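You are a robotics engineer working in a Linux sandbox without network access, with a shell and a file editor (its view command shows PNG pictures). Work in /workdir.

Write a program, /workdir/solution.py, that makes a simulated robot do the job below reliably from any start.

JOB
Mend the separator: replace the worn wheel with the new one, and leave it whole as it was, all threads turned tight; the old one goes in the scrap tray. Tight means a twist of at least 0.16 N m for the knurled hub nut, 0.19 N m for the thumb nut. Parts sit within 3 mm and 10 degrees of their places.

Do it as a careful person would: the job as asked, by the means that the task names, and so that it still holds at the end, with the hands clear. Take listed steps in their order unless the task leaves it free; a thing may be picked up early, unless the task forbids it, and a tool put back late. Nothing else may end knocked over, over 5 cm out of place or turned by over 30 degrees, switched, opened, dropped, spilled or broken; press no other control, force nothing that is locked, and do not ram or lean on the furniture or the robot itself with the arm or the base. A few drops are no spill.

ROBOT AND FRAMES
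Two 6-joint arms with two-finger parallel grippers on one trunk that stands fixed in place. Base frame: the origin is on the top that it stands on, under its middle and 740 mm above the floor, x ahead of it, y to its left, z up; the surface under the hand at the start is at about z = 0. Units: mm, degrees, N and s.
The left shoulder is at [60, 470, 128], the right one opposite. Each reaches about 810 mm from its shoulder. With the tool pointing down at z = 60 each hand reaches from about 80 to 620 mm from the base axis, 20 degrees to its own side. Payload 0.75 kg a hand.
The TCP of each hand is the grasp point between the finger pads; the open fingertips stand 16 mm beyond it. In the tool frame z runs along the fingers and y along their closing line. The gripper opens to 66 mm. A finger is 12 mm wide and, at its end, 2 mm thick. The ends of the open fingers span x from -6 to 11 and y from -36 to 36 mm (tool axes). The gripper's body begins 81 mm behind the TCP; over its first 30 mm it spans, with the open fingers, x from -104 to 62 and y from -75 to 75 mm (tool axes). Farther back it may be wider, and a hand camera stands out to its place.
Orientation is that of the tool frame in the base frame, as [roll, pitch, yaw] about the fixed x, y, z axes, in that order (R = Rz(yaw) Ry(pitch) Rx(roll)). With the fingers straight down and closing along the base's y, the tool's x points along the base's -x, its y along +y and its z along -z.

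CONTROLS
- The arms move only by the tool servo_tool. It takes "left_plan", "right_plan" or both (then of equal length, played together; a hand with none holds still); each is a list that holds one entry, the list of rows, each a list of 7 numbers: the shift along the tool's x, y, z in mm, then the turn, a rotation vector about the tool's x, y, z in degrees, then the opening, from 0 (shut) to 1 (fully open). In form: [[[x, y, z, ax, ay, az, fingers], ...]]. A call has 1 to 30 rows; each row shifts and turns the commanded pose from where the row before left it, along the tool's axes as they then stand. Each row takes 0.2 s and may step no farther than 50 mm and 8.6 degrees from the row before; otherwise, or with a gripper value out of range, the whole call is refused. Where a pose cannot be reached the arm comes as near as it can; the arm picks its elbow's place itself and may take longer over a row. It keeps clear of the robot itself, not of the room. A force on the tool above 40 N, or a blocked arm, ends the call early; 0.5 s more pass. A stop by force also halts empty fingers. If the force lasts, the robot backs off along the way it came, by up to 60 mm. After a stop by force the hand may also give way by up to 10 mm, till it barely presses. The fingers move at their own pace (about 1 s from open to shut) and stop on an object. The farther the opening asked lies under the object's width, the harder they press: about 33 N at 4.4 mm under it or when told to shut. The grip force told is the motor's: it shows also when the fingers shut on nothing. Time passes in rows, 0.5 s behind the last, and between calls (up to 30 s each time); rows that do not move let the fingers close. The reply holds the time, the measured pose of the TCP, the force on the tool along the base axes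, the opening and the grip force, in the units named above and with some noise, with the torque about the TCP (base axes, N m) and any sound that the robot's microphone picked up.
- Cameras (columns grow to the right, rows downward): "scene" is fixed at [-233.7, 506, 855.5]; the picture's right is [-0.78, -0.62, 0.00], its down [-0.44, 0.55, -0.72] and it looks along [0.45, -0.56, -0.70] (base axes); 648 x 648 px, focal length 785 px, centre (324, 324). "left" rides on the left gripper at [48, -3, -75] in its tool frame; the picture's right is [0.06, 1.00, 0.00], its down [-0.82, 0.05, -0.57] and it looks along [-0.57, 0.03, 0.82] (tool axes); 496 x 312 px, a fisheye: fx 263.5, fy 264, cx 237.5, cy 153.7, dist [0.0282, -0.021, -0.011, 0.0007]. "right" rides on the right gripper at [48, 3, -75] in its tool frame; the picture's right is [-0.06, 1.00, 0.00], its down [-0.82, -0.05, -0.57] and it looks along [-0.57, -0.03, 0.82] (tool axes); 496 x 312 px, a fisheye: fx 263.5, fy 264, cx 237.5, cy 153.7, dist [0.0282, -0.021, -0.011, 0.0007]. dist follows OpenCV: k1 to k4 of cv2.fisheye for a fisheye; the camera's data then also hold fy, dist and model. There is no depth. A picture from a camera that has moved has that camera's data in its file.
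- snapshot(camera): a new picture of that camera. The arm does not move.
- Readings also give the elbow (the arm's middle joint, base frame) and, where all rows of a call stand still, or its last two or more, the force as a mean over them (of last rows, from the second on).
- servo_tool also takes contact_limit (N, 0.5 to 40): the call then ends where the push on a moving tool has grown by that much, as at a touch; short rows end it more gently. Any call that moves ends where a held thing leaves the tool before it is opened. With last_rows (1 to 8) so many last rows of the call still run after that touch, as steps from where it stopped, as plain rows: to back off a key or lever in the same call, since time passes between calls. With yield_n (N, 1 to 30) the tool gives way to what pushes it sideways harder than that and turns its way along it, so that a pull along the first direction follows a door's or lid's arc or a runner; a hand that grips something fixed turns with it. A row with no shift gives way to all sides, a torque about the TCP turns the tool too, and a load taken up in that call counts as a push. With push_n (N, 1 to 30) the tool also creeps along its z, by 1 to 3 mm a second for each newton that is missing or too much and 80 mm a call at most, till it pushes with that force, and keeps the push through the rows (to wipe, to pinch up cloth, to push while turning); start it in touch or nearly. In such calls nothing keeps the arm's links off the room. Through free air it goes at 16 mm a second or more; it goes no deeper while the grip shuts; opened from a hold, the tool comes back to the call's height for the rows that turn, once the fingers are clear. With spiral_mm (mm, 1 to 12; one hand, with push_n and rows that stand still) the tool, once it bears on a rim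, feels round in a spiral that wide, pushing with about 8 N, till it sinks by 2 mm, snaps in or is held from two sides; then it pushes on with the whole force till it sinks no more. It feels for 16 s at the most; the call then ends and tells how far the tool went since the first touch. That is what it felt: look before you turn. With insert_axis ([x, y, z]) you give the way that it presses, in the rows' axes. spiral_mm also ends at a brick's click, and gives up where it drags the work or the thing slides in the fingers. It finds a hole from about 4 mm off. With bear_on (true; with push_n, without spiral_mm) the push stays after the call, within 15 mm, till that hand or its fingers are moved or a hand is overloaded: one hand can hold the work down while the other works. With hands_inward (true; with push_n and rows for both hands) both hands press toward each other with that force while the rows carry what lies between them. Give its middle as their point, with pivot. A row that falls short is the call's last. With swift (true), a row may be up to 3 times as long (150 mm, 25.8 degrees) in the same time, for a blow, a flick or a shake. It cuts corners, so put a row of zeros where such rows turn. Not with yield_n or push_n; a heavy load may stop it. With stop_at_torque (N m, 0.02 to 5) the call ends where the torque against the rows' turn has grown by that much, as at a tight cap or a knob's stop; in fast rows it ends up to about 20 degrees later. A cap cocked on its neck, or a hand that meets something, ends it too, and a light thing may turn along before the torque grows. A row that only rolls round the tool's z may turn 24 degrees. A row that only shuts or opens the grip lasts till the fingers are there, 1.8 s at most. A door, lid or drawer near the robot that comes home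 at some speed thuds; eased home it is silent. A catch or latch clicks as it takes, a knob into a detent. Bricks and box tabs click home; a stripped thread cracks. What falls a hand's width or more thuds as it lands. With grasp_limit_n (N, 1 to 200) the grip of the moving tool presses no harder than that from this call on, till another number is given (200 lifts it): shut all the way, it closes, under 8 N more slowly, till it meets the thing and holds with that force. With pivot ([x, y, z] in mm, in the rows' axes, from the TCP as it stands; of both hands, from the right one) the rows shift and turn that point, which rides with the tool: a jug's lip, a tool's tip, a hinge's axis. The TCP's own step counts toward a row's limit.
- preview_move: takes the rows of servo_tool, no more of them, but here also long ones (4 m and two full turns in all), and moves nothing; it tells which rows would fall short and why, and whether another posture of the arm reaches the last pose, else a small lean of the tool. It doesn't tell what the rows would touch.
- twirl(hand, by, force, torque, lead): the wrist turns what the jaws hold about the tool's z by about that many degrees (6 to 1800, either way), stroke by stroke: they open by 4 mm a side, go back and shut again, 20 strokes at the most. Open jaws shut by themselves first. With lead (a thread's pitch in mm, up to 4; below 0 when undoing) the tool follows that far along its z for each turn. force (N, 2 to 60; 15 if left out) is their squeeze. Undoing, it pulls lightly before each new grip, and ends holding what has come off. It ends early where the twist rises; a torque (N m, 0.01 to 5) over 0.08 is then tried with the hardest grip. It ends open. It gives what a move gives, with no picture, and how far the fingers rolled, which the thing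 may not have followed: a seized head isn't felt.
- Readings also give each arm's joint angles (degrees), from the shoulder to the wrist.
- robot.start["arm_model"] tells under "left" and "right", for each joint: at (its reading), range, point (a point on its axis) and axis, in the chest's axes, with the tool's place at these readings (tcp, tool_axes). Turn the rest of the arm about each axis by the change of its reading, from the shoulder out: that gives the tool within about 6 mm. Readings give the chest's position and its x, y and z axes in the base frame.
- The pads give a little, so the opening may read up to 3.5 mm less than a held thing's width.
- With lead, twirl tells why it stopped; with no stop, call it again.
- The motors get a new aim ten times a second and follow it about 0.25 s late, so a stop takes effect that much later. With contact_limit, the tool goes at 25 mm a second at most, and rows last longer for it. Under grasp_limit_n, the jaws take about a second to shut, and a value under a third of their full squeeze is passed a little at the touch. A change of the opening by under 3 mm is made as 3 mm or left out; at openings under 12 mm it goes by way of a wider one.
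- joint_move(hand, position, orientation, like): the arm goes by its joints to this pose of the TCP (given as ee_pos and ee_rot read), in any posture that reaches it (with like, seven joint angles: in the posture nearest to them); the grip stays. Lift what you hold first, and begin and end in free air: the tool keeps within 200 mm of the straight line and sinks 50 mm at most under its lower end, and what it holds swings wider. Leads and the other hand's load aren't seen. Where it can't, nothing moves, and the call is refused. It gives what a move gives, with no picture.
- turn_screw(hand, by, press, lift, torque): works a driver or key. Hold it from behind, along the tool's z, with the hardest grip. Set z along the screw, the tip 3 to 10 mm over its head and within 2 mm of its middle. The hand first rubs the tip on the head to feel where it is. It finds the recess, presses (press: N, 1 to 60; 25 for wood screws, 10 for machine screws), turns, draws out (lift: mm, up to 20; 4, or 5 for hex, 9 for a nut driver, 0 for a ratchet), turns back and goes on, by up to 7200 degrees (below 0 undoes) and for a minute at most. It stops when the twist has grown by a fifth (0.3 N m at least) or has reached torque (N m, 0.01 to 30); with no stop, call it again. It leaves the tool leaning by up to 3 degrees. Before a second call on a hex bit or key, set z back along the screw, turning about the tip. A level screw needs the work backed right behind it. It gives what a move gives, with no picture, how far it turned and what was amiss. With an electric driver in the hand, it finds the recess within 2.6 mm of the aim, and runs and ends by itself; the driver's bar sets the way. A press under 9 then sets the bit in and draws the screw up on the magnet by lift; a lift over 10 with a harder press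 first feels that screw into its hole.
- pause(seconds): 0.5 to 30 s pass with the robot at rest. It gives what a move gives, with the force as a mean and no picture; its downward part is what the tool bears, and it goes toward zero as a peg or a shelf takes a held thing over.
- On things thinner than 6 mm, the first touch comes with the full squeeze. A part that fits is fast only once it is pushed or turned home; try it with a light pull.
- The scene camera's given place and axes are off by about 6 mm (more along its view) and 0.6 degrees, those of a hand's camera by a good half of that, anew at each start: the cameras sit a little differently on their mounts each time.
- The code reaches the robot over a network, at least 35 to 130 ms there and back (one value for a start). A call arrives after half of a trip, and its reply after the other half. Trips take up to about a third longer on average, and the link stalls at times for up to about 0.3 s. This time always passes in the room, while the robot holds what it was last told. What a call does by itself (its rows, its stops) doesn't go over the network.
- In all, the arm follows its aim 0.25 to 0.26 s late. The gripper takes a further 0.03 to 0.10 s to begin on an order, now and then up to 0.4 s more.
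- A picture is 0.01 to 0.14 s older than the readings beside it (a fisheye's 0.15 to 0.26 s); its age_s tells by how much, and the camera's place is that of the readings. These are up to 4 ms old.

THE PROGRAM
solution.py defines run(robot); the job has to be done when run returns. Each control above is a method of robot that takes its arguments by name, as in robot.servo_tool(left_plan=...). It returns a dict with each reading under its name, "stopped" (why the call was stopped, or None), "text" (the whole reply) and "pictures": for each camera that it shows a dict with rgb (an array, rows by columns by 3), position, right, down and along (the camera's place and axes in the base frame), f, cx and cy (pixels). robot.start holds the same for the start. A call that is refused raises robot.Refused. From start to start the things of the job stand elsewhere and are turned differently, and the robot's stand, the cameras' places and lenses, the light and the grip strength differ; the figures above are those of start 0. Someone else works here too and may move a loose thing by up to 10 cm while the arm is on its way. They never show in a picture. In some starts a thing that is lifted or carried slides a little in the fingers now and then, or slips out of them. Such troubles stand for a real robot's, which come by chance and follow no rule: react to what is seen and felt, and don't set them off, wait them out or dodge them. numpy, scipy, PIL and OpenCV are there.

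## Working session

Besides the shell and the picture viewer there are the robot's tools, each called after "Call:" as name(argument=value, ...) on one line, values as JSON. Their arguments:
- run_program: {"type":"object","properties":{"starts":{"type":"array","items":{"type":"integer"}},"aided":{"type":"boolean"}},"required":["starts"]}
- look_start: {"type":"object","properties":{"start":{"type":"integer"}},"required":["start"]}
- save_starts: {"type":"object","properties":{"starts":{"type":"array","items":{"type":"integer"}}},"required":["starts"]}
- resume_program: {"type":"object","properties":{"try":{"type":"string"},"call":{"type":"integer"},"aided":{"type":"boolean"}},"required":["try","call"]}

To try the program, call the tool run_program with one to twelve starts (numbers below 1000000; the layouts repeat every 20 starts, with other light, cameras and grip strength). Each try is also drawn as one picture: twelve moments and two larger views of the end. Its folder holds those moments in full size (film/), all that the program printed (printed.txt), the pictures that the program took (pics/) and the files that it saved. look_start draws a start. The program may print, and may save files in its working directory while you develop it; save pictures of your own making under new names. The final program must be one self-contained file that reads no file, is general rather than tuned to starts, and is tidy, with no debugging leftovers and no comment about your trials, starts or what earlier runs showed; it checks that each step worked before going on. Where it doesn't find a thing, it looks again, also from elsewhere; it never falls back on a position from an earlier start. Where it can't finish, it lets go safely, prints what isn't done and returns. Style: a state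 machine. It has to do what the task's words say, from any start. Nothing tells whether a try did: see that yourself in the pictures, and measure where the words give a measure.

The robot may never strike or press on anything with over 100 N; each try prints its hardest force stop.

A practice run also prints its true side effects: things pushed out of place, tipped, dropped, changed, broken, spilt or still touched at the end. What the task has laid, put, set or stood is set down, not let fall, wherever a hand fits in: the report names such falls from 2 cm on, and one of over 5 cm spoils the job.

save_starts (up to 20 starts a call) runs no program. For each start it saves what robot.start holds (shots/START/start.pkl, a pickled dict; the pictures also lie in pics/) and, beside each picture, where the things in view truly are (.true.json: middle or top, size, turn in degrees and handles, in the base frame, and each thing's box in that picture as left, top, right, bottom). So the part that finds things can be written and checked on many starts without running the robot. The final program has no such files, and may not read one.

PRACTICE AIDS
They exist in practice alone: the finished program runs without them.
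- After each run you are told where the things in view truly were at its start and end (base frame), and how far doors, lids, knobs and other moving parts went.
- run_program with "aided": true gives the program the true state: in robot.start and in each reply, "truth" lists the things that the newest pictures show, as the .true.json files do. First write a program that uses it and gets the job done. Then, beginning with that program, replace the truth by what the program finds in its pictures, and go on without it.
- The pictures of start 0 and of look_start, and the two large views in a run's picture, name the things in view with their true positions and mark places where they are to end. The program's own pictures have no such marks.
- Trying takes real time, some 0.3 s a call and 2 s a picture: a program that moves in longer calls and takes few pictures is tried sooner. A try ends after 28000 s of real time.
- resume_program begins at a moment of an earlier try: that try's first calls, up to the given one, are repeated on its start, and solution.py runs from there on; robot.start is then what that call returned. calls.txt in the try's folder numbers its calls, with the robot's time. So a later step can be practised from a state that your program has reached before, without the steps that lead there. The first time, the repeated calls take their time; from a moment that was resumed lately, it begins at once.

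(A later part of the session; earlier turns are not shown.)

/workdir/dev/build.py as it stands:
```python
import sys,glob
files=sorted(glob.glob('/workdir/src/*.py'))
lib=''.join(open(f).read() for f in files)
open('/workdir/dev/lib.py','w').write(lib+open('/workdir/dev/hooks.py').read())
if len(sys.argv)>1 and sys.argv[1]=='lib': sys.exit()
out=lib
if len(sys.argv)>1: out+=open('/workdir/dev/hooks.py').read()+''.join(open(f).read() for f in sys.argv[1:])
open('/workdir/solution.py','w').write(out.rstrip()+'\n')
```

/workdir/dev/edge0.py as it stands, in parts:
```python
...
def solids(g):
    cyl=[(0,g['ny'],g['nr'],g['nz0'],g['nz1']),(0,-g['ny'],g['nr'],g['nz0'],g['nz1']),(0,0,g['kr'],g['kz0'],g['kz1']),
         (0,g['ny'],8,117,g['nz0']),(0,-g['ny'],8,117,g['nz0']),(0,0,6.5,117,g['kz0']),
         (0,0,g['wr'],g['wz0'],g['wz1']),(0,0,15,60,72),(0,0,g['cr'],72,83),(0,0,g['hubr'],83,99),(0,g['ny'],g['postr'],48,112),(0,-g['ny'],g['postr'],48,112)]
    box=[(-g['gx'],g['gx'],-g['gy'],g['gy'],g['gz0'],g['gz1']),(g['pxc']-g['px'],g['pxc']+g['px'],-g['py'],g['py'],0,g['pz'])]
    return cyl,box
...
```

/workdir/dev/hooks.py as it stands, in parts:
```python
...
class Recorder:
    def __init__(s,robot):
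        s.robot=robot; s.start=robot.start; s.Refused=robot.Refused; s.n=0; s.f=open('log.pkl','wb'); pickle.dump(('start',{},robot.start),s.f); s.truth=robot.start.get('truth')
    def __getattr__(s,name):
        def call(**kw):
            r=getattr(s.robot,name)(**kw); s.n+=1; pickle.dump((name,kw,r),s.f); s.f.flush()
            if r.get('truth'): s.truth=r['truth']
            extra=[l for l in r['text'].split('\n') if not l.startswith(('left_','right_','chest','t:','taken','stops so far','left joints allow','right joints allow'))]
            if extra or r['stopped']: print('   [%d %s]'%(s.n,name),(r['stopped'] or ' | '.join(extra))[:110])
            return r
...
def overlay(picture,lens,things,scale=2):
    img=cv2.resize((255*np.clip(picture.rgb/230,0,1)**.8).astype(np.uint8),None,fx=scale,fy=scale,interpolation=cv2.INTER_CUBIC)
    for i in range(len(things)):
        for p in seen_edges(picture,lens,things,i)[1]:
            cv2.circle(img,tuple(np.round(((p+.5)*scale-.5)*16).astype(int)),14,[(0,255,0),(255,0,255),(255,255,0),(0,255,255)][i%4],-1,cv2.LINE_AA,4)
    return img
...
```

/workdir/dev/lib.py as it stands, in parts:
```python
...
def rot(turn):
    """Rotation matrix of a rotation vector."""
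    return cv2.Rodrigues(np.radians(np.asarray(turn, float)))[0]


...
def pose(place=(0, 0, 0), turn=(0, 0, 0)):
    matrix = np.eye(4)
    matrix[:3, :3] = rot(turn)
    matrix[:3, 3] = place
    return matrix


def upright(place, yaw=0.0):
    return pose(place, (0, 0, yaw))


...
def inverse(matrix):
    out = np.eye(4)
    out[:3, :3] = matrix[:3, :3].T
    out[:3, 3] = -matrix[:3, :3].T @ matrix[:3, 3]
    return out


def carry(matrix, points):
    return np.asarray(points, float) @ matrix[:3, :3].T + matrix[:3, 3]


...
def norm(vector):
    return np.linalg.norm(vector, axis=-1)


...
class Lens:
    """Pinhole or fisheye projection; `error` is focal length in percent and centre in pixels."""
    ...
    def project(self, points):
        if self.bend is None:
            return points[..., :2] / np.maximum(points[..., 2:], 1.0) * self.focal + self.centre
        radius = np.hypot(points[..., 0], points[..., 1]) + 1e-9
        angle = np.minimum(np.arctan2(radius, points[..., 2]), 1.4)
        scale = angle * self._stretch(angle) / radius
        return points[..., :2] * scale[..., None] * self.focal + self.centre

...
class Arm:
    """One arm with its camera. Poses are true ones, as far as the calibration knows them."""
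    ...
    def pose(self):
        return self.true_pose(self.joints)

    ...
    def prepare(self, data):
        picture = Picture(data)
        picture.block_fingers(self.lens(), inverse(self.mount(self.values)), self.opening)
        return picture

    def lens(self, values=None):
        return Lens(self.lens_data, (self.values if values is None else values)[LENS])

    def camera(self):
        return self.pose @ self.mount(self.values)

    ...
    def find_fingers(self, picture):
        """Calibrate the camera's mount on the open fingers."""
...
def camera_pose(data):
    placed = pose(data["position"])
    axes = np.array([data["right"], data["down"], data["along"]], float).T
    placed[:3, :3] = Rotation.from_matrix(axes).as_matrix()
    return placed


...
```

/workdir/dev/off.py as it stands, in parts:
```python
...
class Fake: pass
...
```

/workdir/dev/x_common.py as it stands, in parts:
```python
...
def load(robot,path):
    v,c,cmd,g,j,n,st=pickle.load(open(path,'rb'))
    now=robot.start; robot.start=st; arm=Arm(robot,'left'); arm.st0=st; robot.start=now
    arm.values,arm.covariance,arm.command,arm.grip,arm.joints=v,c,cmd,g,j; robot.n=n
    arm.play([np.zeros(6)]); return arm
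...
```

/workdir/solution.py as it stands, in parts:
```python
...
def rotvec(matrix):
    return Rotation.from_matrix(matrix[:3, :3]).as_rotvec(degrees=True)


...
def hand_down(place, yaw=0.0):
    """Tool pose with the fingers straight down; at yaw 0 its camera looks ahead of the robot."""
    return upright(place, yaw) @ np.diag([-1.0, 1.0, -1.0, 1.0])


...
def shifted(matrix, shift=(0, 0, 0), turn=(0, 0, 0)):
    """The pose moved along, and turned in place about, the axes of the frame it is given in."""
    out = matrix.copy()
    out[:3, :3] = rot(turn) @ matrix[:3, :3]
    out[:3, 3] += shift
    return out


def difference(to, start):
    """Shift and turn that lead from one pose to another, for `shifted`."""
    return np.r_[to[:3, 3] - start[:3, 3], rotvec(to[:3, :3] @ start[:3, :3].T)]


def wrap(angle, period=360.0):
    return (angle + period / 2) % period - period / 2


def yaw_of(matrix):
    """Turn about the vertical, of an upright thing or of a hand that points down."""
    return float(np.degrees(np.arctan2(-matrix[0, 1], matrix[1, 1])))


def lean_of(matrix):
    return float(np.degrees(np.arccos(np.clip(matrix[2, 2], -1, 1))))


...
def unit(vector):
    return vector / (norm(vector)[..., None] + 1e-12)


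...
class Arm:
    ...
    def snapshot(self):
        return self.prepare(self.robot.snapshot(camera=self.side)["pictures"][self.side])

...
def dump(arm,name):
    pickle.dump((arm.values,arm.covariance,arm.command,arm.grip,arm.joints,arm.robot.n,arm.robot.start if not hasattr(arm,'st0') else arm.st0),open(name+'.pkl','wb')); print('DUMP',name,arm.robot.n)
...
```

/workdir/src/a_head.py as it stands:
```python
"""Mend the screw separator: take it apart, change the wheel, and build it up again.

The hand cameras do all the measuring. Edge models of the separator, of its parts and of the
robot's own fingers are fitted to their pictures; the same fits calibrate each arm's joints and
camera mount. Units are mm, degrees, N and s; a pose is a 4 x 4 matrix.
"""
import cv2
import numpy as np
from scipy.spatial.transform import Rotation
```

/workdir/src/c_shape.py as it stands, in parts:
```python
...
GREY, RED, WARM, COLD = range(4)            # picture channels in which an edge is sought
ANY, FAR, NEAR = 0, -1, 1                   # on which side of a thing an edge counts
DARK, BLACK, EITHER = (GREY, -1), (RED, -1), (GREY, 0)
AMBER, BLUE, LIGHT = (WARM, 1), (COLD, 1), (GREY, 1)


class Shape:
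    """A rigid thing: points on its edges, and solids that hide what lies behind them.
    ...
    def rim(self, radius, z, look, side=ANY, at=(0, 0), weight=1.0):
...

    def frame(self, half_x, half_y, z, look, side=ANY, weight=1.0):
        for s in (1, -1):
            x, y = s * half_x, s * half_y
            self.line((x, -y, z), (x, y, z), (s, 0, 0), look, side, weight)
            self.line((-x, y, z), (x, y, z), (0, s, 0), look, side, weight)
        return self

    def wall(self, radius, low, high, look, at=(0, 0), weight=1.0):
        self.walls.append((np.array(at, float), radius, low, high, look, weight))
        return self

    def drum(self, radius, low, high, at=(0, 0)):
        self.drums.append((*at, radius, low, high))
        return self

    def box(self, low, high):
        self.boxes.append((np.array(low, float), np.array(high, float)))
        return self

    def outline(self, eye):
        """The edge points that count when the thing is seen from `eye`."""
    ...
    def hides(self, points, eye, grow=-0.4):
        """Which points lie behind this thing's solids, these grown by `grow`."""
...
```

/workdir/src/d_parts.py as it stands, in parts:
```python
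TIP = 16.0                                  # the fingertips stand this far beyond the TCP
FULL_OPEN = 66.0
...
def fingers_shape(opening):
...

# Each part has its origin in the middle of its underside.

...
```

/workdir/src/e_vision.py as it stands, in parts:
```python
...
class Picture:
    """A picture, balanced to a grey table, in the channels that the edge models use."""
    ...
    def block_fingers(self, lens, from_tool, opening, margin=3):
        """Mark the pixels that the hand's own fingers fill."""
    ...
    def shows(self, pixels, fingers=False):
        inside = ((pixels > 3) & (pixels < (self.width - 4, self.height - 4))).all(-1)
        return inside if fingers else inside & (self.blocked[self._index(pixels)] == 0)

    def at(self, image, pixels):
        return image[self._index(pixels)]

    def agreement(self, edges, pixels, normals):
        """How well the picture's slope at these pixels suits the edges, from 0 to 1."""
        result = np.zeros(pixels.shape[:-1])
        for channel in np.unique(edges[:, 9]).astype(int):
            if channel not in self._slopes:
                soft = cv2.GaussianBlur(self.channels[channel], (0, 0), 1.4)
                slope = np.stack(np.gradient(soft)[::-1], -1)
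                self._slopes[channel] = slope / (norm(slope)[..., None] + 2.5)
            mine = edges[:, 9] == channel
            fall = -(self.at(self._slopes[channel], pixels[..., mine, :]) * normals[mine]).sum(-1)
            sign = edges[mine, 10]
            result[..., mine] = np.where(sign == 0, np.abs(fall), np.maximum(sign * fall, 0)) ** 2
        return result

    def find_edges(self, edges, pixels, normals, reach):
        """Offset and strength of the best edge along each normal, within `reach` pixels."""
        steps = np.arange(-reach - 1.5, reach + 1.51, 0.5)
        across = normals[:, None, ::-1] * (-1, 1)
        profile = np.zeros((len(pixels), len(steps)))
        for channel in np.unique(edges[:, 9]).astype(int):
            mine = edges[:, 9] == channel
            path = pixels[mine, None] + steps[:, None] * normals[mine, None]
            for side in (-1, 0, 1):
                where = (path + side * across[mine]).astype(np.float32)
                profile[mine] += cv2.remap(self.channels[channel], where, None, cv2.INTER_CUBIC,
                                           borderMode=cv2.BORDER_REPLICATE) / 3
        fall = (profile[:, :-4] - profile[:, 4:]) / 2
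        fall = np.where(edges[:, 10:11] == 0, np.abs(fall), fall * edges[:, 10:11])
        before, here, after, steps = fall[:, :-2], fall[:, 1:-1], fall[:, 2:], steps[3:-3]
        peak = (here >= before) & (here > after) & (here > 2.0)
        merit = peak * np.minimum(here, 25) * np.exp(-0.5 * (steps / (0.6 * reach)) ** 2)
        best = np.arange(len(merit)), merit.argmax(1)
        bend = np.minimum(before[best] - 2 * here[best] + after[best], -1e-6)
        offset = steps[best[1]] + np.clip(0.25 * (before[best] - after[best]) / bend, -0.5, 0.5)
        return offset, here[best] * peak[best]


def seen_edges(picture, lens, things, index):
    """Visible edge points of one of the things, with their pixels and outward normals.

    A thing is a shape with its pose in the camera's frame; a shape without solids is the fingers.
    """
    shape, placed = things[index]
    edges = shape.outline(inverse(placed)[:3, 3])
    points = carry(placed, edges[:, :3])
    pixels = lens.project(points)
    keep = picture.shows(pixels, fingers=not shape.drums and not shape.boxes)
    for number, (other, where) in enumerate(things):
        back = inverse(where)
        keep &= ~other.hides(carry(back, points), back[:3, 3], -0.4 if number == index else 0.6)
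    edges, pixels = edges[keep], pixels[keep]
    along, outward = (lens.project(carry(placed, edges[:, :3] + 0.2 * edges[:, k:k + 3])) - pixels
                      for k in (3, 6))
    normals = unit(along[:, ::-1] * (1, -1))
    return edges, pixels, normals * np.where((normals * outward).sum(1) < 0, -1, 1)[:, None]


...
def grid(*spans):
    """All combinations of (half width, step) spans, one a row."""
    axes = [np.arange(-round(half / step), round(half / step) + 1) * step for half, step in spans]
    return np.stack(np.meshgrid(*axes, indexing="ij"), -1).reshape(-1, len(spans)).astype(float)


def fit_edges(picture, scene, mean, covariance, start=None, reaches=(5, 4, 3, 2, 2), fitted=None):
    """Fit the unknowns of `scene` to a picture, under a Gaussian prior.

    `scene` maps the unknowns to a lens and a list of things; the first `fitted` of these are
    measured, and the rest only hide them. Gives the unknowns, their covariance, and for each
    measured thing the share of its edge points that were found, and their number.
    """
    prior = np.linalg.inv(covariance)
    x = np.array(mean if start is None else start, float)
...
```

View /tmp/m.png

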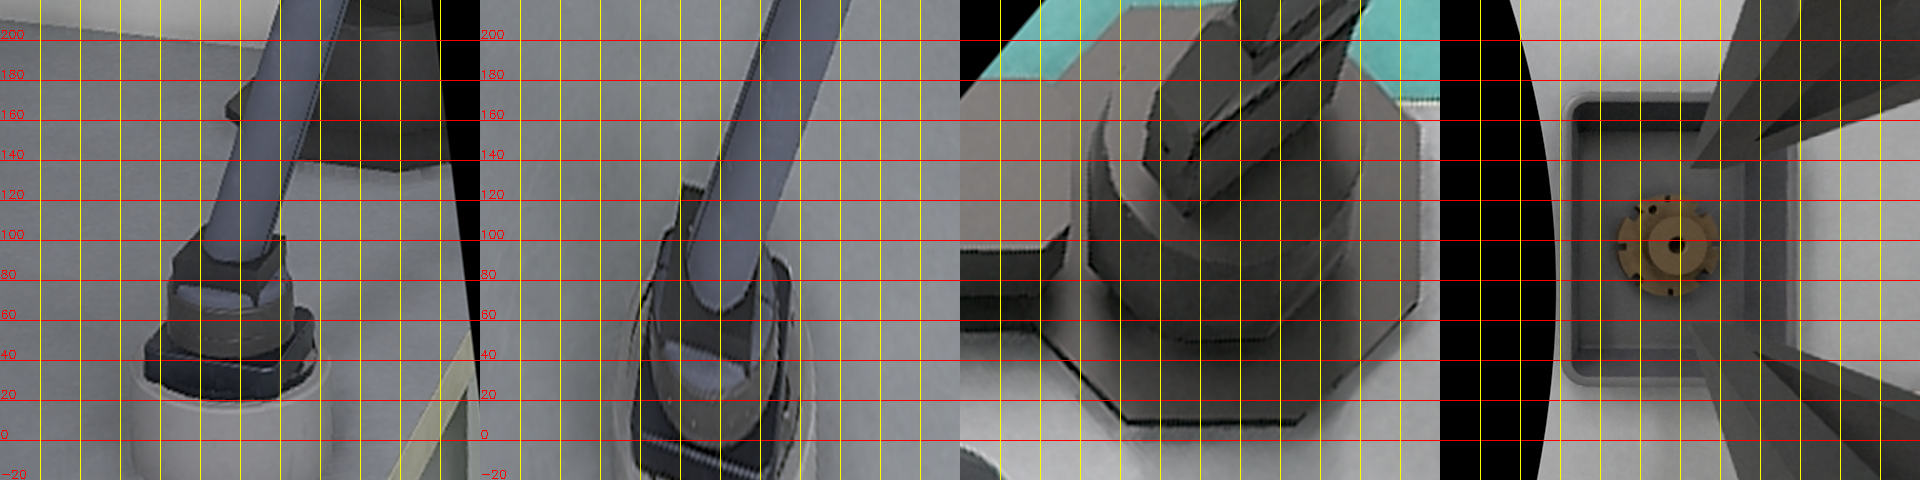

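```bash
cd /workdir && cp -r src src_v0 && python3 - <<'E'
import re
p='src/c_shape.py'; s=open(p).read()
s=s.replace('''AMBER, BLUE, LIGHT = (WARM, 1), (COLD, 1), (GREY, 1)
''','''AMBER, BLUE, DULL = (WARM, 1), (COLD, 1), (WARM, -1)
''')
s=s.replace('''    def frame(self, half_x, half_y, z, look, side=ANY, weight=1.0):
        for s in (1, -1):
            x, y = s * half_x, s * half_y
            self.line((x, -y, z), (x, y, z), (s, 0, 0), look, side, weight)
            self.line((-x, y, z), (x, y, z), (0, s, 0), look, side, weight)
        return self
''','''    def frame(self, half_x, half_y, z, look, side=ANY, weight=1.0, corner=0.0):
        for s in (1, -1):
            x, y, cut = s * half_x, s * half_y, s * corner
            self.line((x, cut - y, z), (x, y - cut, z), (s, 0, 0), look, side, weight)
            self.line((cut - x, y, z), (x - cut, y, z), (0, s, 0), look, side, weight)
        return self
''')
s+='''
    def gap(self, points):
        """The least distance from any of the points to this thing's solids."""
        gaps = [norm(np.maximum(np.maximum(low - points, points - high), 0)) for low, high in self.boxes]
        for x, y, radius, low, high in self.drums:
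            beyond = norm(points[:, :2] - (x, y)) - radius, np.maximum(low - points[:, 2], points[:, 2] - high)
            gaps.append(np.hypot(*np.maximum(beyond, 0)))
        return float(np.min(gaps))

    def corners(self):
        """Points all round the lower and upper edges of the solids."""
        angle = np.arange(12) * np.pi / 6
        points = [np.c_[x + radius * np.cos(angle), y + radius * np.sin(angle), np.full(12, z)]
                  for x, y, radius, *heights in self.drums for z in heights]
        for low, high in self.boxes:
            counts = np.ceil((high - low) / 14).astype(int) + 1
            points.append(np.stack(np.meshgrid(*map(np.linspace, low, high, counts)), -1).reshape(-1, 3))
        return np.vstack(points)
'''
open(p,'w').write(s)

p='src/d_parts.py'; s=open(p).read()
s=s[:s.index('# Each part has its origin')]+'''def hand_points(opening):
    """Points on the underside of the gripper's body, its camera and its fingers (tool frame)."""
    points = [(x, y, -81) for x in np.linspace(-104, 62, 15) for y in np.linspace(-75, 75, 13)]
    points += [(x, y, -62) for x in (36, 54, 72) for y in (-24, -8, 8, 24)]
    for up in range(0, 97, 8):
        thick = 2 + 0.44 * up
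        points += [(x, s * (opening / 2 + y), TIP - up) for s in (1, -1) for y in (0, thick / 2, thick)
                   for x in (-1 - 0.3 * up, 3, 7 + 0.22 * up)]
    return np.array(points, float)


# Each thing has its origin in the middle of its underside.

POST = 52.0                                 # the guard's two posts stand this far from the spindle
STUD_TOP, SPINDLE_TOP, PIN_TOP, PLATE_TOP = 126.5, 92.5, 58.5, 50.0
PIN_ARM = 22.0                              # the drive pin stands this far toward the robot
TRAY_FLOOR = 4.0


def base_shape():
    shape = Shape().box((-47.3, -72, 0), (47.3, 72, 49.6)).drum(4, 50, SPINDLE_TOP)
    shape.box((-8, -92, 0), (8, 92, 8)).box((-72, -56, 18), (-47, -44, 32)).box((29, -6, 48), (92, 6, 64))
    shape.frame(47.3, 72.05, 49.6, EITHER, FAR).frame(47.3, 72.05, 49.6, EITHER, NEAR, 0.6)
    for y in (POST, -POST):
        shape.drum(7, 50, 112, (0, y)).drum(3, 112, STUD_TOP, (0, y))
        shape.wall(6.9, 52, 110, EITHER, (0, y), 0.4)
    return shape


def guard_shape():
    shape = Shape().box((-27.7, -67.8, 0.4), (27.7, 67.8, 5.2)).drum(8.7, 14, 24.1).drum(6.5, 5, 14)
    shape.frame(27.65, 67.8, 5.2, AMBER, FAR).frame(27.65, 67.8, 0.45, AMBER, NEAR)
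    return shape.rim(8.67, 24.1, BLACK, FAR).wall(8.67, 14, 24, BLACK)


def thumb_nut_shape():
    shape = Shape().drum(12.3, 4.7, 16).drum(8, 0, 5).wall(12.6, 5, 16, BLACK)
    return shape.rim(12.3, 16, BLACK, FAR).rim(12.3, 4.7, BLACK, NEAR).rim(3.22, 16, DARK, weight=2)


def hub_nut_shape():
    shape = Shape().drum(14.2, 0, 16).rim(4.25, 16, DARK, weight=2.5)
    return shape.rim(14.15, 16, EITHER, NEAR).rim(14.4, 16, EITHER, FAR, weight=0.5)


def collar_shape():
    shape = Shape().drum(12.3, 0, 11).rim(4.38, 11, DARK, weight=2).rim(12.6, 11, BLUE, FAR)
    return shape.rim(12.5, 11, EITHER, NEAR, weight=0.5).rim(12.3, 0, BLUE, NEAR, weight=0.7)


def wheel_shape(worn):
    shape = Shape().drum(27.7, 0, 10).drum(14.8, 10, 22).rim(4.5, 22, DARK, weight=1.5)
    shape.rim(15.15, 22, EITHER, weight=0.6).rim(27.8 if worn else 28.3, 10, AMBER)
    if not worn:
        shape.rim(2.5, 10, DARK, at=(-PIN_ARM, 0))
        for yaw in np.arange(22.5, 360, 45):
            for s in (1, -1):
                ends = carry(upright((0, 0, 10), yaw), [(23.5, s, 0), (28, s, 0)])
                shape.line(*ends, rot((0, 0, yaw)) @ (0, s, 0), DULL, weight=0.7)
    return shape


def tray_shape():
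    shape = Shape().box((-50, -65, 0), (50, 65, TRAY_FLOOR))
    for s in (1, -1):
        shape.box((56 * s - 3, -74, 12), (56 * s + 3, 74, 30)).box((-59, 71 * s - 3, 12), (59, 71 * s + 3, 30))
    shape.frame(59, 74, 30, DARK, FAR, corner=12).frame(59, 74, 29, EITHER, NEAR, 0.6, corner=12)
    return shape.frame(55, 70, 29, DARK, NEAR, 0.6, corner=12)


def trunk_shape(shoulders):
    """The robot's camera pole and the feet of its arms."""
    shape = Shape().drum(51, 0, 58).drum(33, 58, 97)
    for z in range(97, 500, 30):
        shape.drum(19, z, z + 30, (-0.3 * (z - 90), 0))
    for x, y, _ in shoulders:
        shape.drum(110, 0, 15, (x, y)).drum(70, 0, 180, (x, y))
    return shape


class Part:
    """A loose part of the separator, and what is known of its whereabouts."""

    def __init__(self, name, shape, seat, hold, width, period=0, pitch=0.0):
        self.name, self.shape = name, shape
        self.seat = pose(seat)              # its place, in the separator's frame
        self.hold, self.width = hold, width     # the TCP's height over its origin; its width there
        self.period = period                # the turn after which it fits again; 0 if round
        self.pitch = pitch                  # of its thread
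        self.peg = STUD_TOP if seat[2] > SPINDLE_TOP else SPINDLE_TOP
        self.radius = float(norm(shape.corners()[:, :2]).max())
        self.where, self.pose, self.tight = SEATED, None, False


SEATED, LOOSE, HELD, SCRAPPED, LOST = "seated", "loose", "held", "scrapped", "lost"
'''
open(p,'w').write(s)

p='src/e_vision.py'; s=open(p).read()
a=s.index('    def agreement'); b=s.index('    def find_edges')
s=s[:a]+'''    def agreement(self, edges, pixels, normals, blur=1.4):
        """How well the picture's slope at these pixels suits the edges, from 0 to 1."""
        result = np.zeros(pixels.shape[:-1])
        for channel in np.unique(edges[:, 9]).astype(int):
            if (channel, blur) not in self._slopes:
                soft = cv2.GaussianBlur(self.channels[channel], (0, 0), blur)
                slope = np.stack(np.gradient(soft)[::-1], -1)
                self._slopes[channel, blur] = slope / (norm(slope)[..., None] + 3.5 / blur)
            mine = edges[:, 9] == channel
            fall = -(self.at(self._slopes[channel, blur], pixels[..., mine, :]) * normals[mine]).sum(-1)
            sign = edges[mine, 10]
            result[..., mine] = np.where(sign == 0, np.abs(fall), np.maximum(sign * fall, 0)) ** 2
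        return result

'''+s[b:]
s=s.replace('''def seen_edges(picture, lens, things, index):
    """Visible edge points of one of the things, with their pixels and outward normals.
''','''def seen_edges(picture, lens, things, index):
    """Visible edge points of one of the things, with their pixels and outward normals.
''')
s=s.replace('''    keep = picture.shows(pixels, fingers=not shape.drums and not shape.boxes)
''','''    keep = np.ones(len(edges), bool)
    if picture is not None:
        keep = picture.shows(pixels, fingers=not shape.drums and not shape.boxes)
''')
a=s.index('def fit_edges')
s=s[:a]+'''def search(picture, lens, camera, shape, centre, reach, yaws=(0.0,), count=3):
    """The likeliest upright poses of a thing within `reach` of a point, as (score, pose)."""
    to_camera = inverse(camera)
    grain = float(np.clip(norm(shape.corners()[:, :2]).max() / 14, 0, 4.5))
    tile = min(2 * reach, 90.0)
    found = []
    for middle in centre + np.pad(grid(*[(max(reach - tile / 2, 0), tile)] * 2), ((0, 0), (0, 1))):
        ahead = carry(to_camera, middle)
        if ahead[2] < 0.4 * norm(ahead) or norm(middle - centre) > reach + tile / 2:
            continue
        size = norm(ahead) / lens.focal[0]
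        blur = max(1.4, round(0.7 * grain / size))
        offsets = np.pad(grid(*[(tile / 2, 1.3 * blur * size)] * 2), ((0, 0), (0, 1)))
        offsets = offsets[picture.shows(lens.project(carry(to_camera, middle + offsets)), fingers=True)]
        for yaw in yaws if len(offsets) else ():
            placed = to_camera @ upright(middle, yaw)
            edges, _, normals = seen_edges(None, lens, [(shape, placed)], 0)
            edges, normals = edges[::len(edges) // 60 + 1], normals[::len(edges) // 60 + 1]
            pixels = lens.project(carry(placed, edges[:, :3]) + (offsets @ camera[:3, :3])[:, None])
            weight = picture.shows(pixels) * edges[:, 12]
            score = (picture.agreement(edges, pixels, normals, blur) * weight).sum(1)
            score /= np.maximum(weight.sum(1), 0.75 * edges[:, 12].sum())
            found.append((float(score.max()), upright(middle + offsets[score.argmax()], yaw)))
    best = []
    for score, placed in sorted(found, key=lambda entry: -entry[0]):
        if len(best) < count and all(norm(placed[:3, 3] - other[:3, 3]) > 20 for _, other in best):
            best.append((score, placed))
    return best


'''+s[a:]
open(p,'w').write(s)
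E
python3 dev/build.py lib; cat > /tmp/a.py <<'E'
import sys,json; sys.path.insert(0,'/workdir/dev')
from off import *
for s in range(20):
    st=pickle.load(open(f'/workdir/shots/{s}/start.pkl','rb'))
    T={}
    for cam in ('scene','left','right'):
        for t in json.load(open(f'/workdir/shots/{s}/pics/000_{cam}.true.json'))['things']:
            if 'centre' in t: T[t['name']]=t
    for cam in ('scene','left'):
        d=st['pictures'][cam]; r=Fake(); r.start=st
        if cam=='scene': pic,L,C=Picture(d),Lens(d),camera_pose(d)
        else:
            arm=Arm(r,cam); arm.find_fingers(Picture(d)); pic,L,C=arm.prepare(d),arm.lens(),arm.camera()
        line=f'{s:2} {cam:5}'
        for name,sh,z,yaws,c,reach in [('wheel guard',guard_shape(),112,np.arange(-18,19,6),(300,50),250),('new wheel',wheel_shape(False),0,(0,),(250,50),400),('scrap tray',tray_shape(),0,np.arange(-18,19,6),(280,200),300)]:
            t0=time.time(); b=search(pic,L,C,sh,np.array((*c,z),float),reach,yaws); t0=time.time()-t0
            tr=T.get(name)
            line+=f' | {name[-5:]} {t0:.1f}s '+' '.join(f"{sc:.2f}:{norm(P[:2,3]-tr['centre'][:2]) if tr else -1:<3.0f}" for sc,P in b)
        print(line)
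E
python3 /tmp/a.py
```

```text
 0 scene | guard 2.5s 0.63:12  0.39:58  0.36:41  | wheel 2.2s 0.50:12  0.31:348 0.29:366 |  tray 3.9s 0.39:330 0.37:456 0.37:152
 0 left  | guard 2.1s 0.69:14  0.44:65  0.41:40  | wheel 0.8s 0.26:363 0.21:381 0.19:155 |  tray 2.7s 0.52:21  0.40:362 0.39:296
 1 scene | guard 2.8s 0.64:21  0.38:65  0.36:40  | wheel 2.1s 0.51:18  0.34:433 0.34:396 |  tray 4.8s 0.53:22  0.44:280 0.36:452
 1 left  | guard 1.6s 0.69:6   0.45:44  0.41:51  | wheel 0.8s 0.21:275 0.19:254 0.18:256 |  tray 2.6s 0.49:7   0.43:401 0.40:431
 2 scene | guard 3.4s 0.67:21  0.36:35  0.34:72  | wheel 2.2s 0.48:18  0.26:378 0.25:418 |  tray 4.9s 0.45:280 0.38:31  0.35:142
 2 left  | guard 1.8s 0.59:15  0.33:43  0.26:169 | wheel 0.8s 0.30:460 0.27:386 0.24:246 |  tray 2.4s 0.60:22  0.44:241 0.35:305
 3 scene | guard 2.7s 0.64:17  0.40:36  0.29:66  | wheel 2.1s 0.45:19  0.36:487 0.26:431 |  tray 3.6s 0.43:311 0.39:321 0.37:269
 3 left  | guard 1.5s 0.62:22  0.28:70  0.20:276 | wheel 0.7s 0.30:469 0.28:466 0.22:191 |  tray 2.2s 0.53:16  0.39:149 0.37:227
 4 scene | guard 3.1s 0.68:7   0.38:46  0.38:54  | wheel 2.0s 0.45:5   0.26:340 0.23:285 |  tray 4.5s 0.45:272 0.38:218 0.34:146
 4 left  | guard 1.8s 0.58:15  0.35:70  0.26:163 | wheel 0.9s 0.35:360 0.28:328 0.23:439 |  tray 2.9s 0.54:23  0.38:176 0.36:77 
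 5 scene | guard 3.1s 0.65:11  0.36:57  0.36:51  | wheel 2.0s 0.49:8   0.33:276 0.30:394 |  tray 4.7s 0.46:10  0.42:309 0.37:253
 5 left  | guard 2.3s 0.45:23  0.34:20  0.28:56  | wheel 0.9s 0.36:47  0.26:317 0.22:421 |  tray 2.7s 0.47:25  0.34:339 0.34:338
 6 scene | guard 2.8s 0.62:25  0.38:66  0.36:46  | wheel 2.6s 0.46:20  0.31:392 0.29:278 |  tray 2.6s 0.39:17  0.39:254 0.38:394
 6 left  | guard 1.6s 0.61:11  0.55:60  0.38:41  | wheel 0.7s 0.21:322 0.20:198 0.20:134 |  tray 2.8s 0.52:33  0.37:280 0.34:258
 7 scene | guard 3.1s 0.63:20  0.34:37  0.30:66  | wheel 2.1s 0.49:21  0.34:440 0.28:345 |  tray 5.1s 0.39:231 0.37:190 0.36:257
 7 left  | guard 1.3s 0.56:17  0.42:58  0.21:40  | wheel 0.7s 0.28:407 0.25:372 0.24:310 |  tray 2.3s 0.50:7   0.43:94  0.41:240
 8 scene | guard 3.2s 0.58:17  0.41:67  0.32:40  | wheel 2.4s 0.51:17  0.28:424 0.25:107 |  tray 4.4s 0.49:8   0.39:313 0.39:245
 8 left  | guard 1.5s 0.66:14  0.44:30  0.43:36  | wheel 0.9s 0.44:29  0.25:459 0.22:352 |  tray 2.7s 0.53:15  0.38:340 0.34:240
 9 scene | guard 3.2s 0.50:26  0.30:264 0.25:245 | wheel 2.8s 0.37:540 0.35:442 0.33:39  |  tray 4.9s 0.61:12  0.42:149 0.36:310
 9 left  | guard 1.9s 0.70:14  0.41:61  0.37:47  | wheel 0.8s 0.32:426 0.29:402 0.25:479 |  tray 2.1s 0.54:19  0.39:264 0.38:182
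10 scene | guard 3.0s 0.65:13  0.37:65  0.23:203 | wheel 1.9s 0.46:14  0.27:274 0.25:278 |  tray 3.4s 0.48:236 0.48:14  0.41:119
10 left  | guard 1.8s 0.65:12  0.43:36  0.35:34  | wheel 1.0s 0.51:23  0.27:384 0.22:223 |  tray 2.9s 0.68:14  0.48:244 0.39:304
11 scene | guard 2.7s 0.67:15  0.42:60  0.25:56  | wheel 1.8s 0.56:11  0.29:293 0.28:265 |  tray 3.8s 0.53:12  0.51:228 0.42:256
11 left  | guard 2.3s 0.70:10  0.46:57  0.39:55  | wheel 1.0s 0.48:13  0.27:400 0.23:292 |  tray 3.0s 0.58:15  0.42:256 0.38:190
12 scene | guard 2.0s 0.65:5   0.38:58  0.27:56  | wheel 2.1s 0.47:10  0.27:329 0.26:30  |  tray 4.0s 0.59:3   0.39:222 0.38:224
12 left  | guard 1.9s 0.68:12  0.40:52  0.38:55  | wheel 0.8s 0.50:10  0.30:348 0.24:325 |  tray 2.1s 0.61:36  0.42:15  0.37:193
13 scene | guard 2.7s 0.65:10  0.50:62  0.37:42  | wheel 2.4s 0.50:12  0.34:245 0.28:166 |  tray 3.0s 0.52:8   0.42:331 0.40:351
13 left  | guard 1.3s 0.67:5   0.40:53  0.36:52  | wheel 0.5s 0.48:15  0.21:201 0.21:95  |  tray 1.8s 0.43:349 0.38:431 0.37:18 
14 scene | guard 2.5s 0.66:17  0.44:59  0.38:39  | wheel 1.5s 0.49:15  0.27:338 0.27:198 |  tray 1.7s 0.39:363 0.39:243 0.36:151
14 left  | guard 1.1s 0.57:20  0.46:27  0.31:67  | wheel 0.7s 0.44:40  0.32:366 0.19:194 |  tray 1.8s 0.59:14  0.32:249 0.31:83 
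15 scene | guard 2.8s 0.63:8   0.36:35  0.30:59  | wheel 2.0s 0.50:11  0.33:441 0.30:331 |  tray 4.1s 0.40:92  0.37:300 0.36:207
15 left  | guard 0.8s 0.18:205 0.18:237 0.16:251 | wheel 0.6s 0.23:315 0.22:312 0.16:266 |  tray 2.0s 0.34:273 0.33:194 0.30:335
16 scene | guard 2.8s 0.62:20  0.35:53  0.34:59  | wheel 2.4s 0.47:18  0.34:393 0.32:483 |  tray 2.9s 0.52:22  0.40:331 0.38:38 
16 left  | guard 1.6s 0.26:308 0.23:217 0.22:266 | wheel 0.5s 0.27:550 0.24:396 0.24:387 |  tray 1.3s 0.39:353 0.38:197 0.34:170
17 scene | guard 1.9s 0.65:14  0.38:38  0.35:62  | wheel 1.4s 0.48:20  0.33:334 0.28:228 |  tray 2.4s 0.54:13  0.44:305 0.43:301
17 left  | guard 1.2s 0.65:17  0.39:55  0.32:61  | wheel 0.7s 0.49:38  0.31:301 0.29:279 |  tray 2.1s 0.58:13  0.39:225 0.38:192
18 scene | guard 2.2s 0.62:12  0.38:36  0.29:66  | wheel 1.5s 0.41:12  0.36:481 0.25:280 |  tray 5.1s 0.40:13  0.38:359 0.34:312
18 left  | guard 0.8s 0.29:78  0.17:111 0.16:39  | wheel 0.4s 0.19:151 0.18:347 0.14:186 |  tray 1.8s 0.44:257 0.38:13  0.29:159
19 scene | guard 3.6s 0.47:27  0.32:135 0.28:237 | wheel 2.2s 0.33:444 0.32:23  0.26:136 |  tray 4.5s 0.57:23  0.37:132 0.32:236
19 left  | guard 1.2s 0.55:16  0.47:69  0.29:169 | wheel 0.5s 0.43:37  0.35:344 0.26:489 |  tray 1.8s 0.55:31  0.44:185 0.41:314
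```

```bash
cd /workdir && python3 - <<'E'
p='src/e_vision.py'; s=open(p).read()
a=s.index('def seen_edges'); b=s.index('def fit_edges')
s=s[:a]+'''def seen_edges(picture, lens, things, index):
    """Visible edge points of one of the things, with their pixels and outward normals.

    A thing is a shape with its pose in the camera's frame; a shape without solids is the fingers.
    """
    shape, placed = things[index]
    edges = shape.outline(inverse(placed)[:3, 3])
    points = carry(placed, edges[:, :3])
    pixels = lens.project(points)
    keep = np.ones(len(edges), bool)
    if picture is not None:
        keep = picture.shows(pixels, fingers=not shape.drums and not shape.boxes)
    for number, (other, where) in enumerate(things):
        back = inverse(where)
        keep &= ~other.hides(carry(back, points), back[:3, 3], -0.4 if number == index else 0.6)
    edges, pixels = edges[keep], pixels[keep]
    along, outward = (lens.project(carry(placed, edges[:, :3] + 0.2 * edges[:, k:k + 3])) - pixels
                      for k in (3, 6))
    normals = unit(along[:, ::-1] * (1, -1))
    return edges, pixels, normals * np.where((normals * outward).sum(1) < 0, -1, 1)[:, None]


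def grid(*spans):
    """All combinations of (half width, step) spans, one a row."""
    axes = [np.arange(-round(half / step), round(half / step) + 1) * step for half, step in spans]
    return np.stack(np.meshgrid(*axes, indexing="ij"), -1).reshape(-1, len(spans)).astype(float)


'''+s[b:]+'''

class View:
    """A picture with its lens and its camera's pose. Things are shapes with base-frame poses."""

    def __init__(self, picture, lens, camera):
        self.picture, self.lens, self.camera = picture, lens, camera
        self.to_camera = inverse(camera)

    def near(self, things):
        return [(shape, self.to_camera @ placed) for shape, placed in things]

    def scores(self, things, shifts, blur=1.4, most=400, anywhere=False):
        """How well the first thing lies on the picture at each of these shifts, from 0 to 1."""
        things = self.near(things)
        edges, _, normals = seen_edges(None if anywhere else self.picture, self.lens, things, 0)
        if len(edges) < 8:
            return np.zeros(len(shifts))
        edges, normals = edges[::len(edges) // most + 1], normals[::len(edges) // most + 1]
        points = carry(things[0][1], edges[:, :3]) + (shifts @ self.camera[:3, :3])[:, None]
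        pixels = self.lens.project(points)
        weight = self.picture.shows(pixels, fingers=not anywhere) * edges[:, 12]
        total = (self.picture.agreement(edges, pixels, normals, blur) * weight).sum(1)
        return total / np.maximum(weight.sum(1), 0.75 * edges[:, 12].sum())

    def search(self, shape, centre, reach, yaws=(0.0,), count=3):
        """The likeliest upright poses of a thing within `reach` of a point, as (score, pose)."""
        grain = min(shape.radius / 14, 4.5)
        tile = min(2 * reach, 90.0)
        found = []
        for middle in centre + grid(*[(max(reach - tile / 2, 0), tile)] * 2, (0, 1)):
            ahead = carry(self.to_camera, middle)
            if ahead[2] < 0.4 * norm(ahead) or norm(middle - centre) > reach + tile / 2:
                continue
            size = norm(ahead) / self.lens.focal[0]
            blur = max(1.4, round(0.7 * grain / size))
            shifts = grid(*[(tile / 2, 1.3 * blur * size)] * 2, (0, 1))
            pixels = self.lens.project(carry(self.to_camera, middle + shifts))
            shifts = shifts[self.picture.shows(pixels, fingers=True)]
            for yaw in yaws if len(shifts) else ():
                scores = self.scores([(shape, upright(middle, yaw))], shifts, blur, 60, True)
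                found.append((float(scores.max()), upright(middle + shifts[scores.argmax()], yaw)))
        best = []
        for score, placed in sorted(found, key=lambda entry: -entry[0]):
            apart = all(norm(placed[:3, 3] - other[:3, 3]) > shape.radius for _, other in best)
            if apart and len(best) < count:
                best.append((score, placed))
        return best

    def best_turn(self, shape, placed, turns):
        """The pose, turned about its own axis to lie best on the picture."""
        poses = [placed @ upright((0, 0, 0), turn) for turn in turns]
        return max(poses, key=lambda one: self.scores([(shape, one)], np.zeros((1, 3)))[0])

    def fit(self, shape, guess, spread, others=(), start=None, pivot=None, reaches=(6, 4, 3, 2, 2)):
        """A thing's pose, and the share of its edges that bear it out.

        `spread` tells how far it may be shifted along, and turned about, the axes of the pose
        `pivot`, which are otherwise those of the base at the guess.
        """
        pivot = pose(guess[:3, 3]) if pivot is None else pivot
        others, local = self.near(others), inverse(pivot) @ guess

        def placed(x):
            return pivot @ pose(x[:3], x[3:]) @ local

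        first = np.zeros(6) if start is None else np.r_[start, 0, 0, 0]
        x, _, support = fit_edges(self.picture,
                                  lambda x: (self.lens, [(shape, self.to_camera @ placed(x)), *others]),
                                  np.zeros(6), np.diag(np.square(spread)), first, reaches, fitted=1)
        share, count = support[0]
        return placed(x), share * min(1.0, count / (0.4 * len(shape.edges)))
'''
open(p,'w').write(s)

p='src/c_shape.py'; s=open(p).read()
s=s.replace('''    def corners(self):
''','''    @cached_property
    def radius(self):
        return float(norm(self.corners[:, :2]).max())

    @cached_property
    def corners(self):
''')
open(p,'w').write(s)
p='src/a_head.py'; s=open(p).read()
s=s.replace('import cv2\n','from functools import cached_property\n\nimport cv2\n')
open(p,'w').write(s)

p='src/d_parts.py'; s=open(p).read()
s=s[:s.index('class Part:')]+'''SEATED, LOOSE, HELD, SCRAPPED, LOST = "seated", "loose", "held", "scrapped", "lost"
ANY_TURN = sorted(range(-165, 181, 15), key=abs)
WHEEL_TURNS = (-60, 60, -75, 75, -90, 90, -105, 105, -120)      # fingers clear of both posts


class Part:
    """A loose part of the separator, and what is known of its whereabouts."""

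    def __init__(self, name, shape, seat, hold, width, turns=ANY_TURN, period=0, pitch=0.0, twist=0.0):
        self.name, self.shape = name, shape
        self.seat = pose(seat)              # its place, in the separator's frame
        self.peg = STUD_TOP if seat[2] > SPINDLE_TOP else SPINDLE_TOP
        self.hold, self.width = hold, width     # the TCP's height over its origin; its width there
        self.turns = turns                  # the hand's yaws on it, the best first
        self.period = period                # the turn after which it looks alike; 0 if round
        self.pitch, self.twist = pitch, twist   # of a nut's thread, and what makes it tight
        self.where, self.pose, self.tight = SEATED, None, False

    def grasp(self, placed, yaw, above=0.0):
        """The tool's pose on it: a nut lies near the wrist's axis, all else amid the pads."""
        tool = hand_down(placed[:3, 3] + (0, 0, self.hold + above), yaw)
        return tool @ pose((-0.6 if self.pitch else -2.5, 0, 0))
'''
open(p,'w').write(s)
E
cat > src/f_arm.py <<'E'


# -------------------------------------------------------------------------------------- arms

JOINTS = [0, 1, 3, 4, 5, 6]                 # the six of the seven listed joints that move
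FRICTION = np.array([0.3, 0.65, 0.45, 0.35, 0.4, 0.2])   # how far each joint trails its command
WRIST_LIMIT = 164.0

# An arm's calibration: its parts, and how far each may lie from nought before anything is seen.
OFFSETS, SAG, STAND = slice(0, 6), slice(6, 8), slice(8, 11)
MOUNT_SHIFT, MOUNT_TURN, LENS, SITE = slice(11, 14), slice(14, 17), slice(17, 20), slice(20, 23)
SPREAD = np.r_[1, 1.2, 1.2, 2.5, 2, 2.5, 0.4, 0.4, 1.5, 0.2, 0.2,
               3, 3, 6, 0.4, 0.4, 0.4, 0.6, 1.5, 1.5, 20, 20, 10]
SLACK = np.array([0.3, 0.3, 0.3, 0.1, 0.1, 0.1])         # what is left in any single picture


class Trouble(Exception):
    """A step can't be finished."""


def camera_pose(data):
    placed = pose(data["position"])
    axes = np.array([data["right"], data["down"], data["along"]], float).T
    placed[:3, :3] = Rotation.from_matrix(axes).as_matrix()
    return placed


class Arm:
    """One arm with its camera. Poses are true ones, as far as the calibration knows them."""

    def __init__(self, robot, side):
        self.robot, self.side = robot, side
        start = robot.start
        model = start["arm_model"][side]
        chest = np.array(start["chest position"], float)
        self.axes = unit(np.array(model["axis"], float)[JOINTS])
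        self.points = np.array(model["point"], float)[JOINTS] + chest
        self.zero = np.array(model["at"], float)[JOINTS]
        self.limits = np.array(model["range"], float)[JOINTS]
        self.tool = pose(np.array(model["tcp"]) + chest)
        self.tool[:3, :3] = Rotation.from_matrix(np.array(model["tool_axes"]).T).as_matrix()
        _, self.shoulder, elbow, _, wrist, _ = self.points
        self.length = norm(elbow - self.shoulder) + norm(wrist - elbow)
        self.hand_length = norm(self.tool[:3, 3] - wrist)
        data = start["pictures"][side]
        self.lens_data = {key: value for key, value in data.items() if key != "rgb"}
        self.nominal_mount = inverse(self.read_pose(start)) @ camera_pose(data)
        self.values = np.zeros(len(SPREAD))
        self.covariance = np.diag(SPREAD ** 2)
        self.calibrated = False
        self.grip = 1.0
        self.load, self.offset = None, None     # the part held, and its pose in the tool's frame
        self.take(start)
        self.command = self.joints.copy()

    # kinematics

    def chain(self, joints):
        """Tool pose at these joint angles, and how it moves with each of them."""
        placed, axes, points = np.eye(4), [], []
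        for axis, point, angle in zip(self.axes, self.points, joints - self.zero):
            axes.append(placed[:3, :3] @ axis)
            points.append(placed[:3, :3] @ point + placed[:3, 3])
            link = pose(turn=axis * angle)
            link[:3, 3] = point - link[:3, :3] @ point
            placed = placed @ link
        placed = placed @ self.tool
        axes = np.array(axes)
        return placed, np.vstack([np.radians(np.cross(axes, placed[:3, 3] - points)).T, axes.T])

    def true_pose(self, joints, values=None):
        values = self.values if values is None else values
        lever = self.chain(joints)[1][2, 1:3]
        bent = joints + values[OFFSETS]
        bent[1:3] += values[SAG] * (lever + (7.5, 5.0)) / 3
        rise, roll, pitch = values[STAND]
        return pose((0, 0, rise), (roll, pitch, 0)) @ self.chain(bent)[0]

    def solve(self, target, joints):
        """Joint angles near `joints` that give a pose."""
        for _ in range(40):
            error = difference(target, self.true_pose(joints))
            if norm(error) < 0.01:
                return joints
            slope = self.chain(joints)[1]
            step = np.linalg.solve(slope.T @ slope + 1e-3 * np.eye(6), slope.T @ error)
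            joints = joints + step * min(1.0, 15 / np.abs(step).max())
        raise Trouble(f"the {self.side} hand can't reach {np.round(target[:3, 3])}")

    def bearing(self, place):
        return float(np.degrees(np.arctan2(place[1] - self.shoulder[1], place[0] - self.shoulder[0])))

    def wrist(self, placed):
        """How far the wrist is turned in a pose, counted as its yaw is."""
        return wrap(yaw_of(placed) - self.bearing(placed[:3, 3]))

    def within_reach(self, place, spare=9.0):
        """The nearest place at the same height where the hand can point down."""
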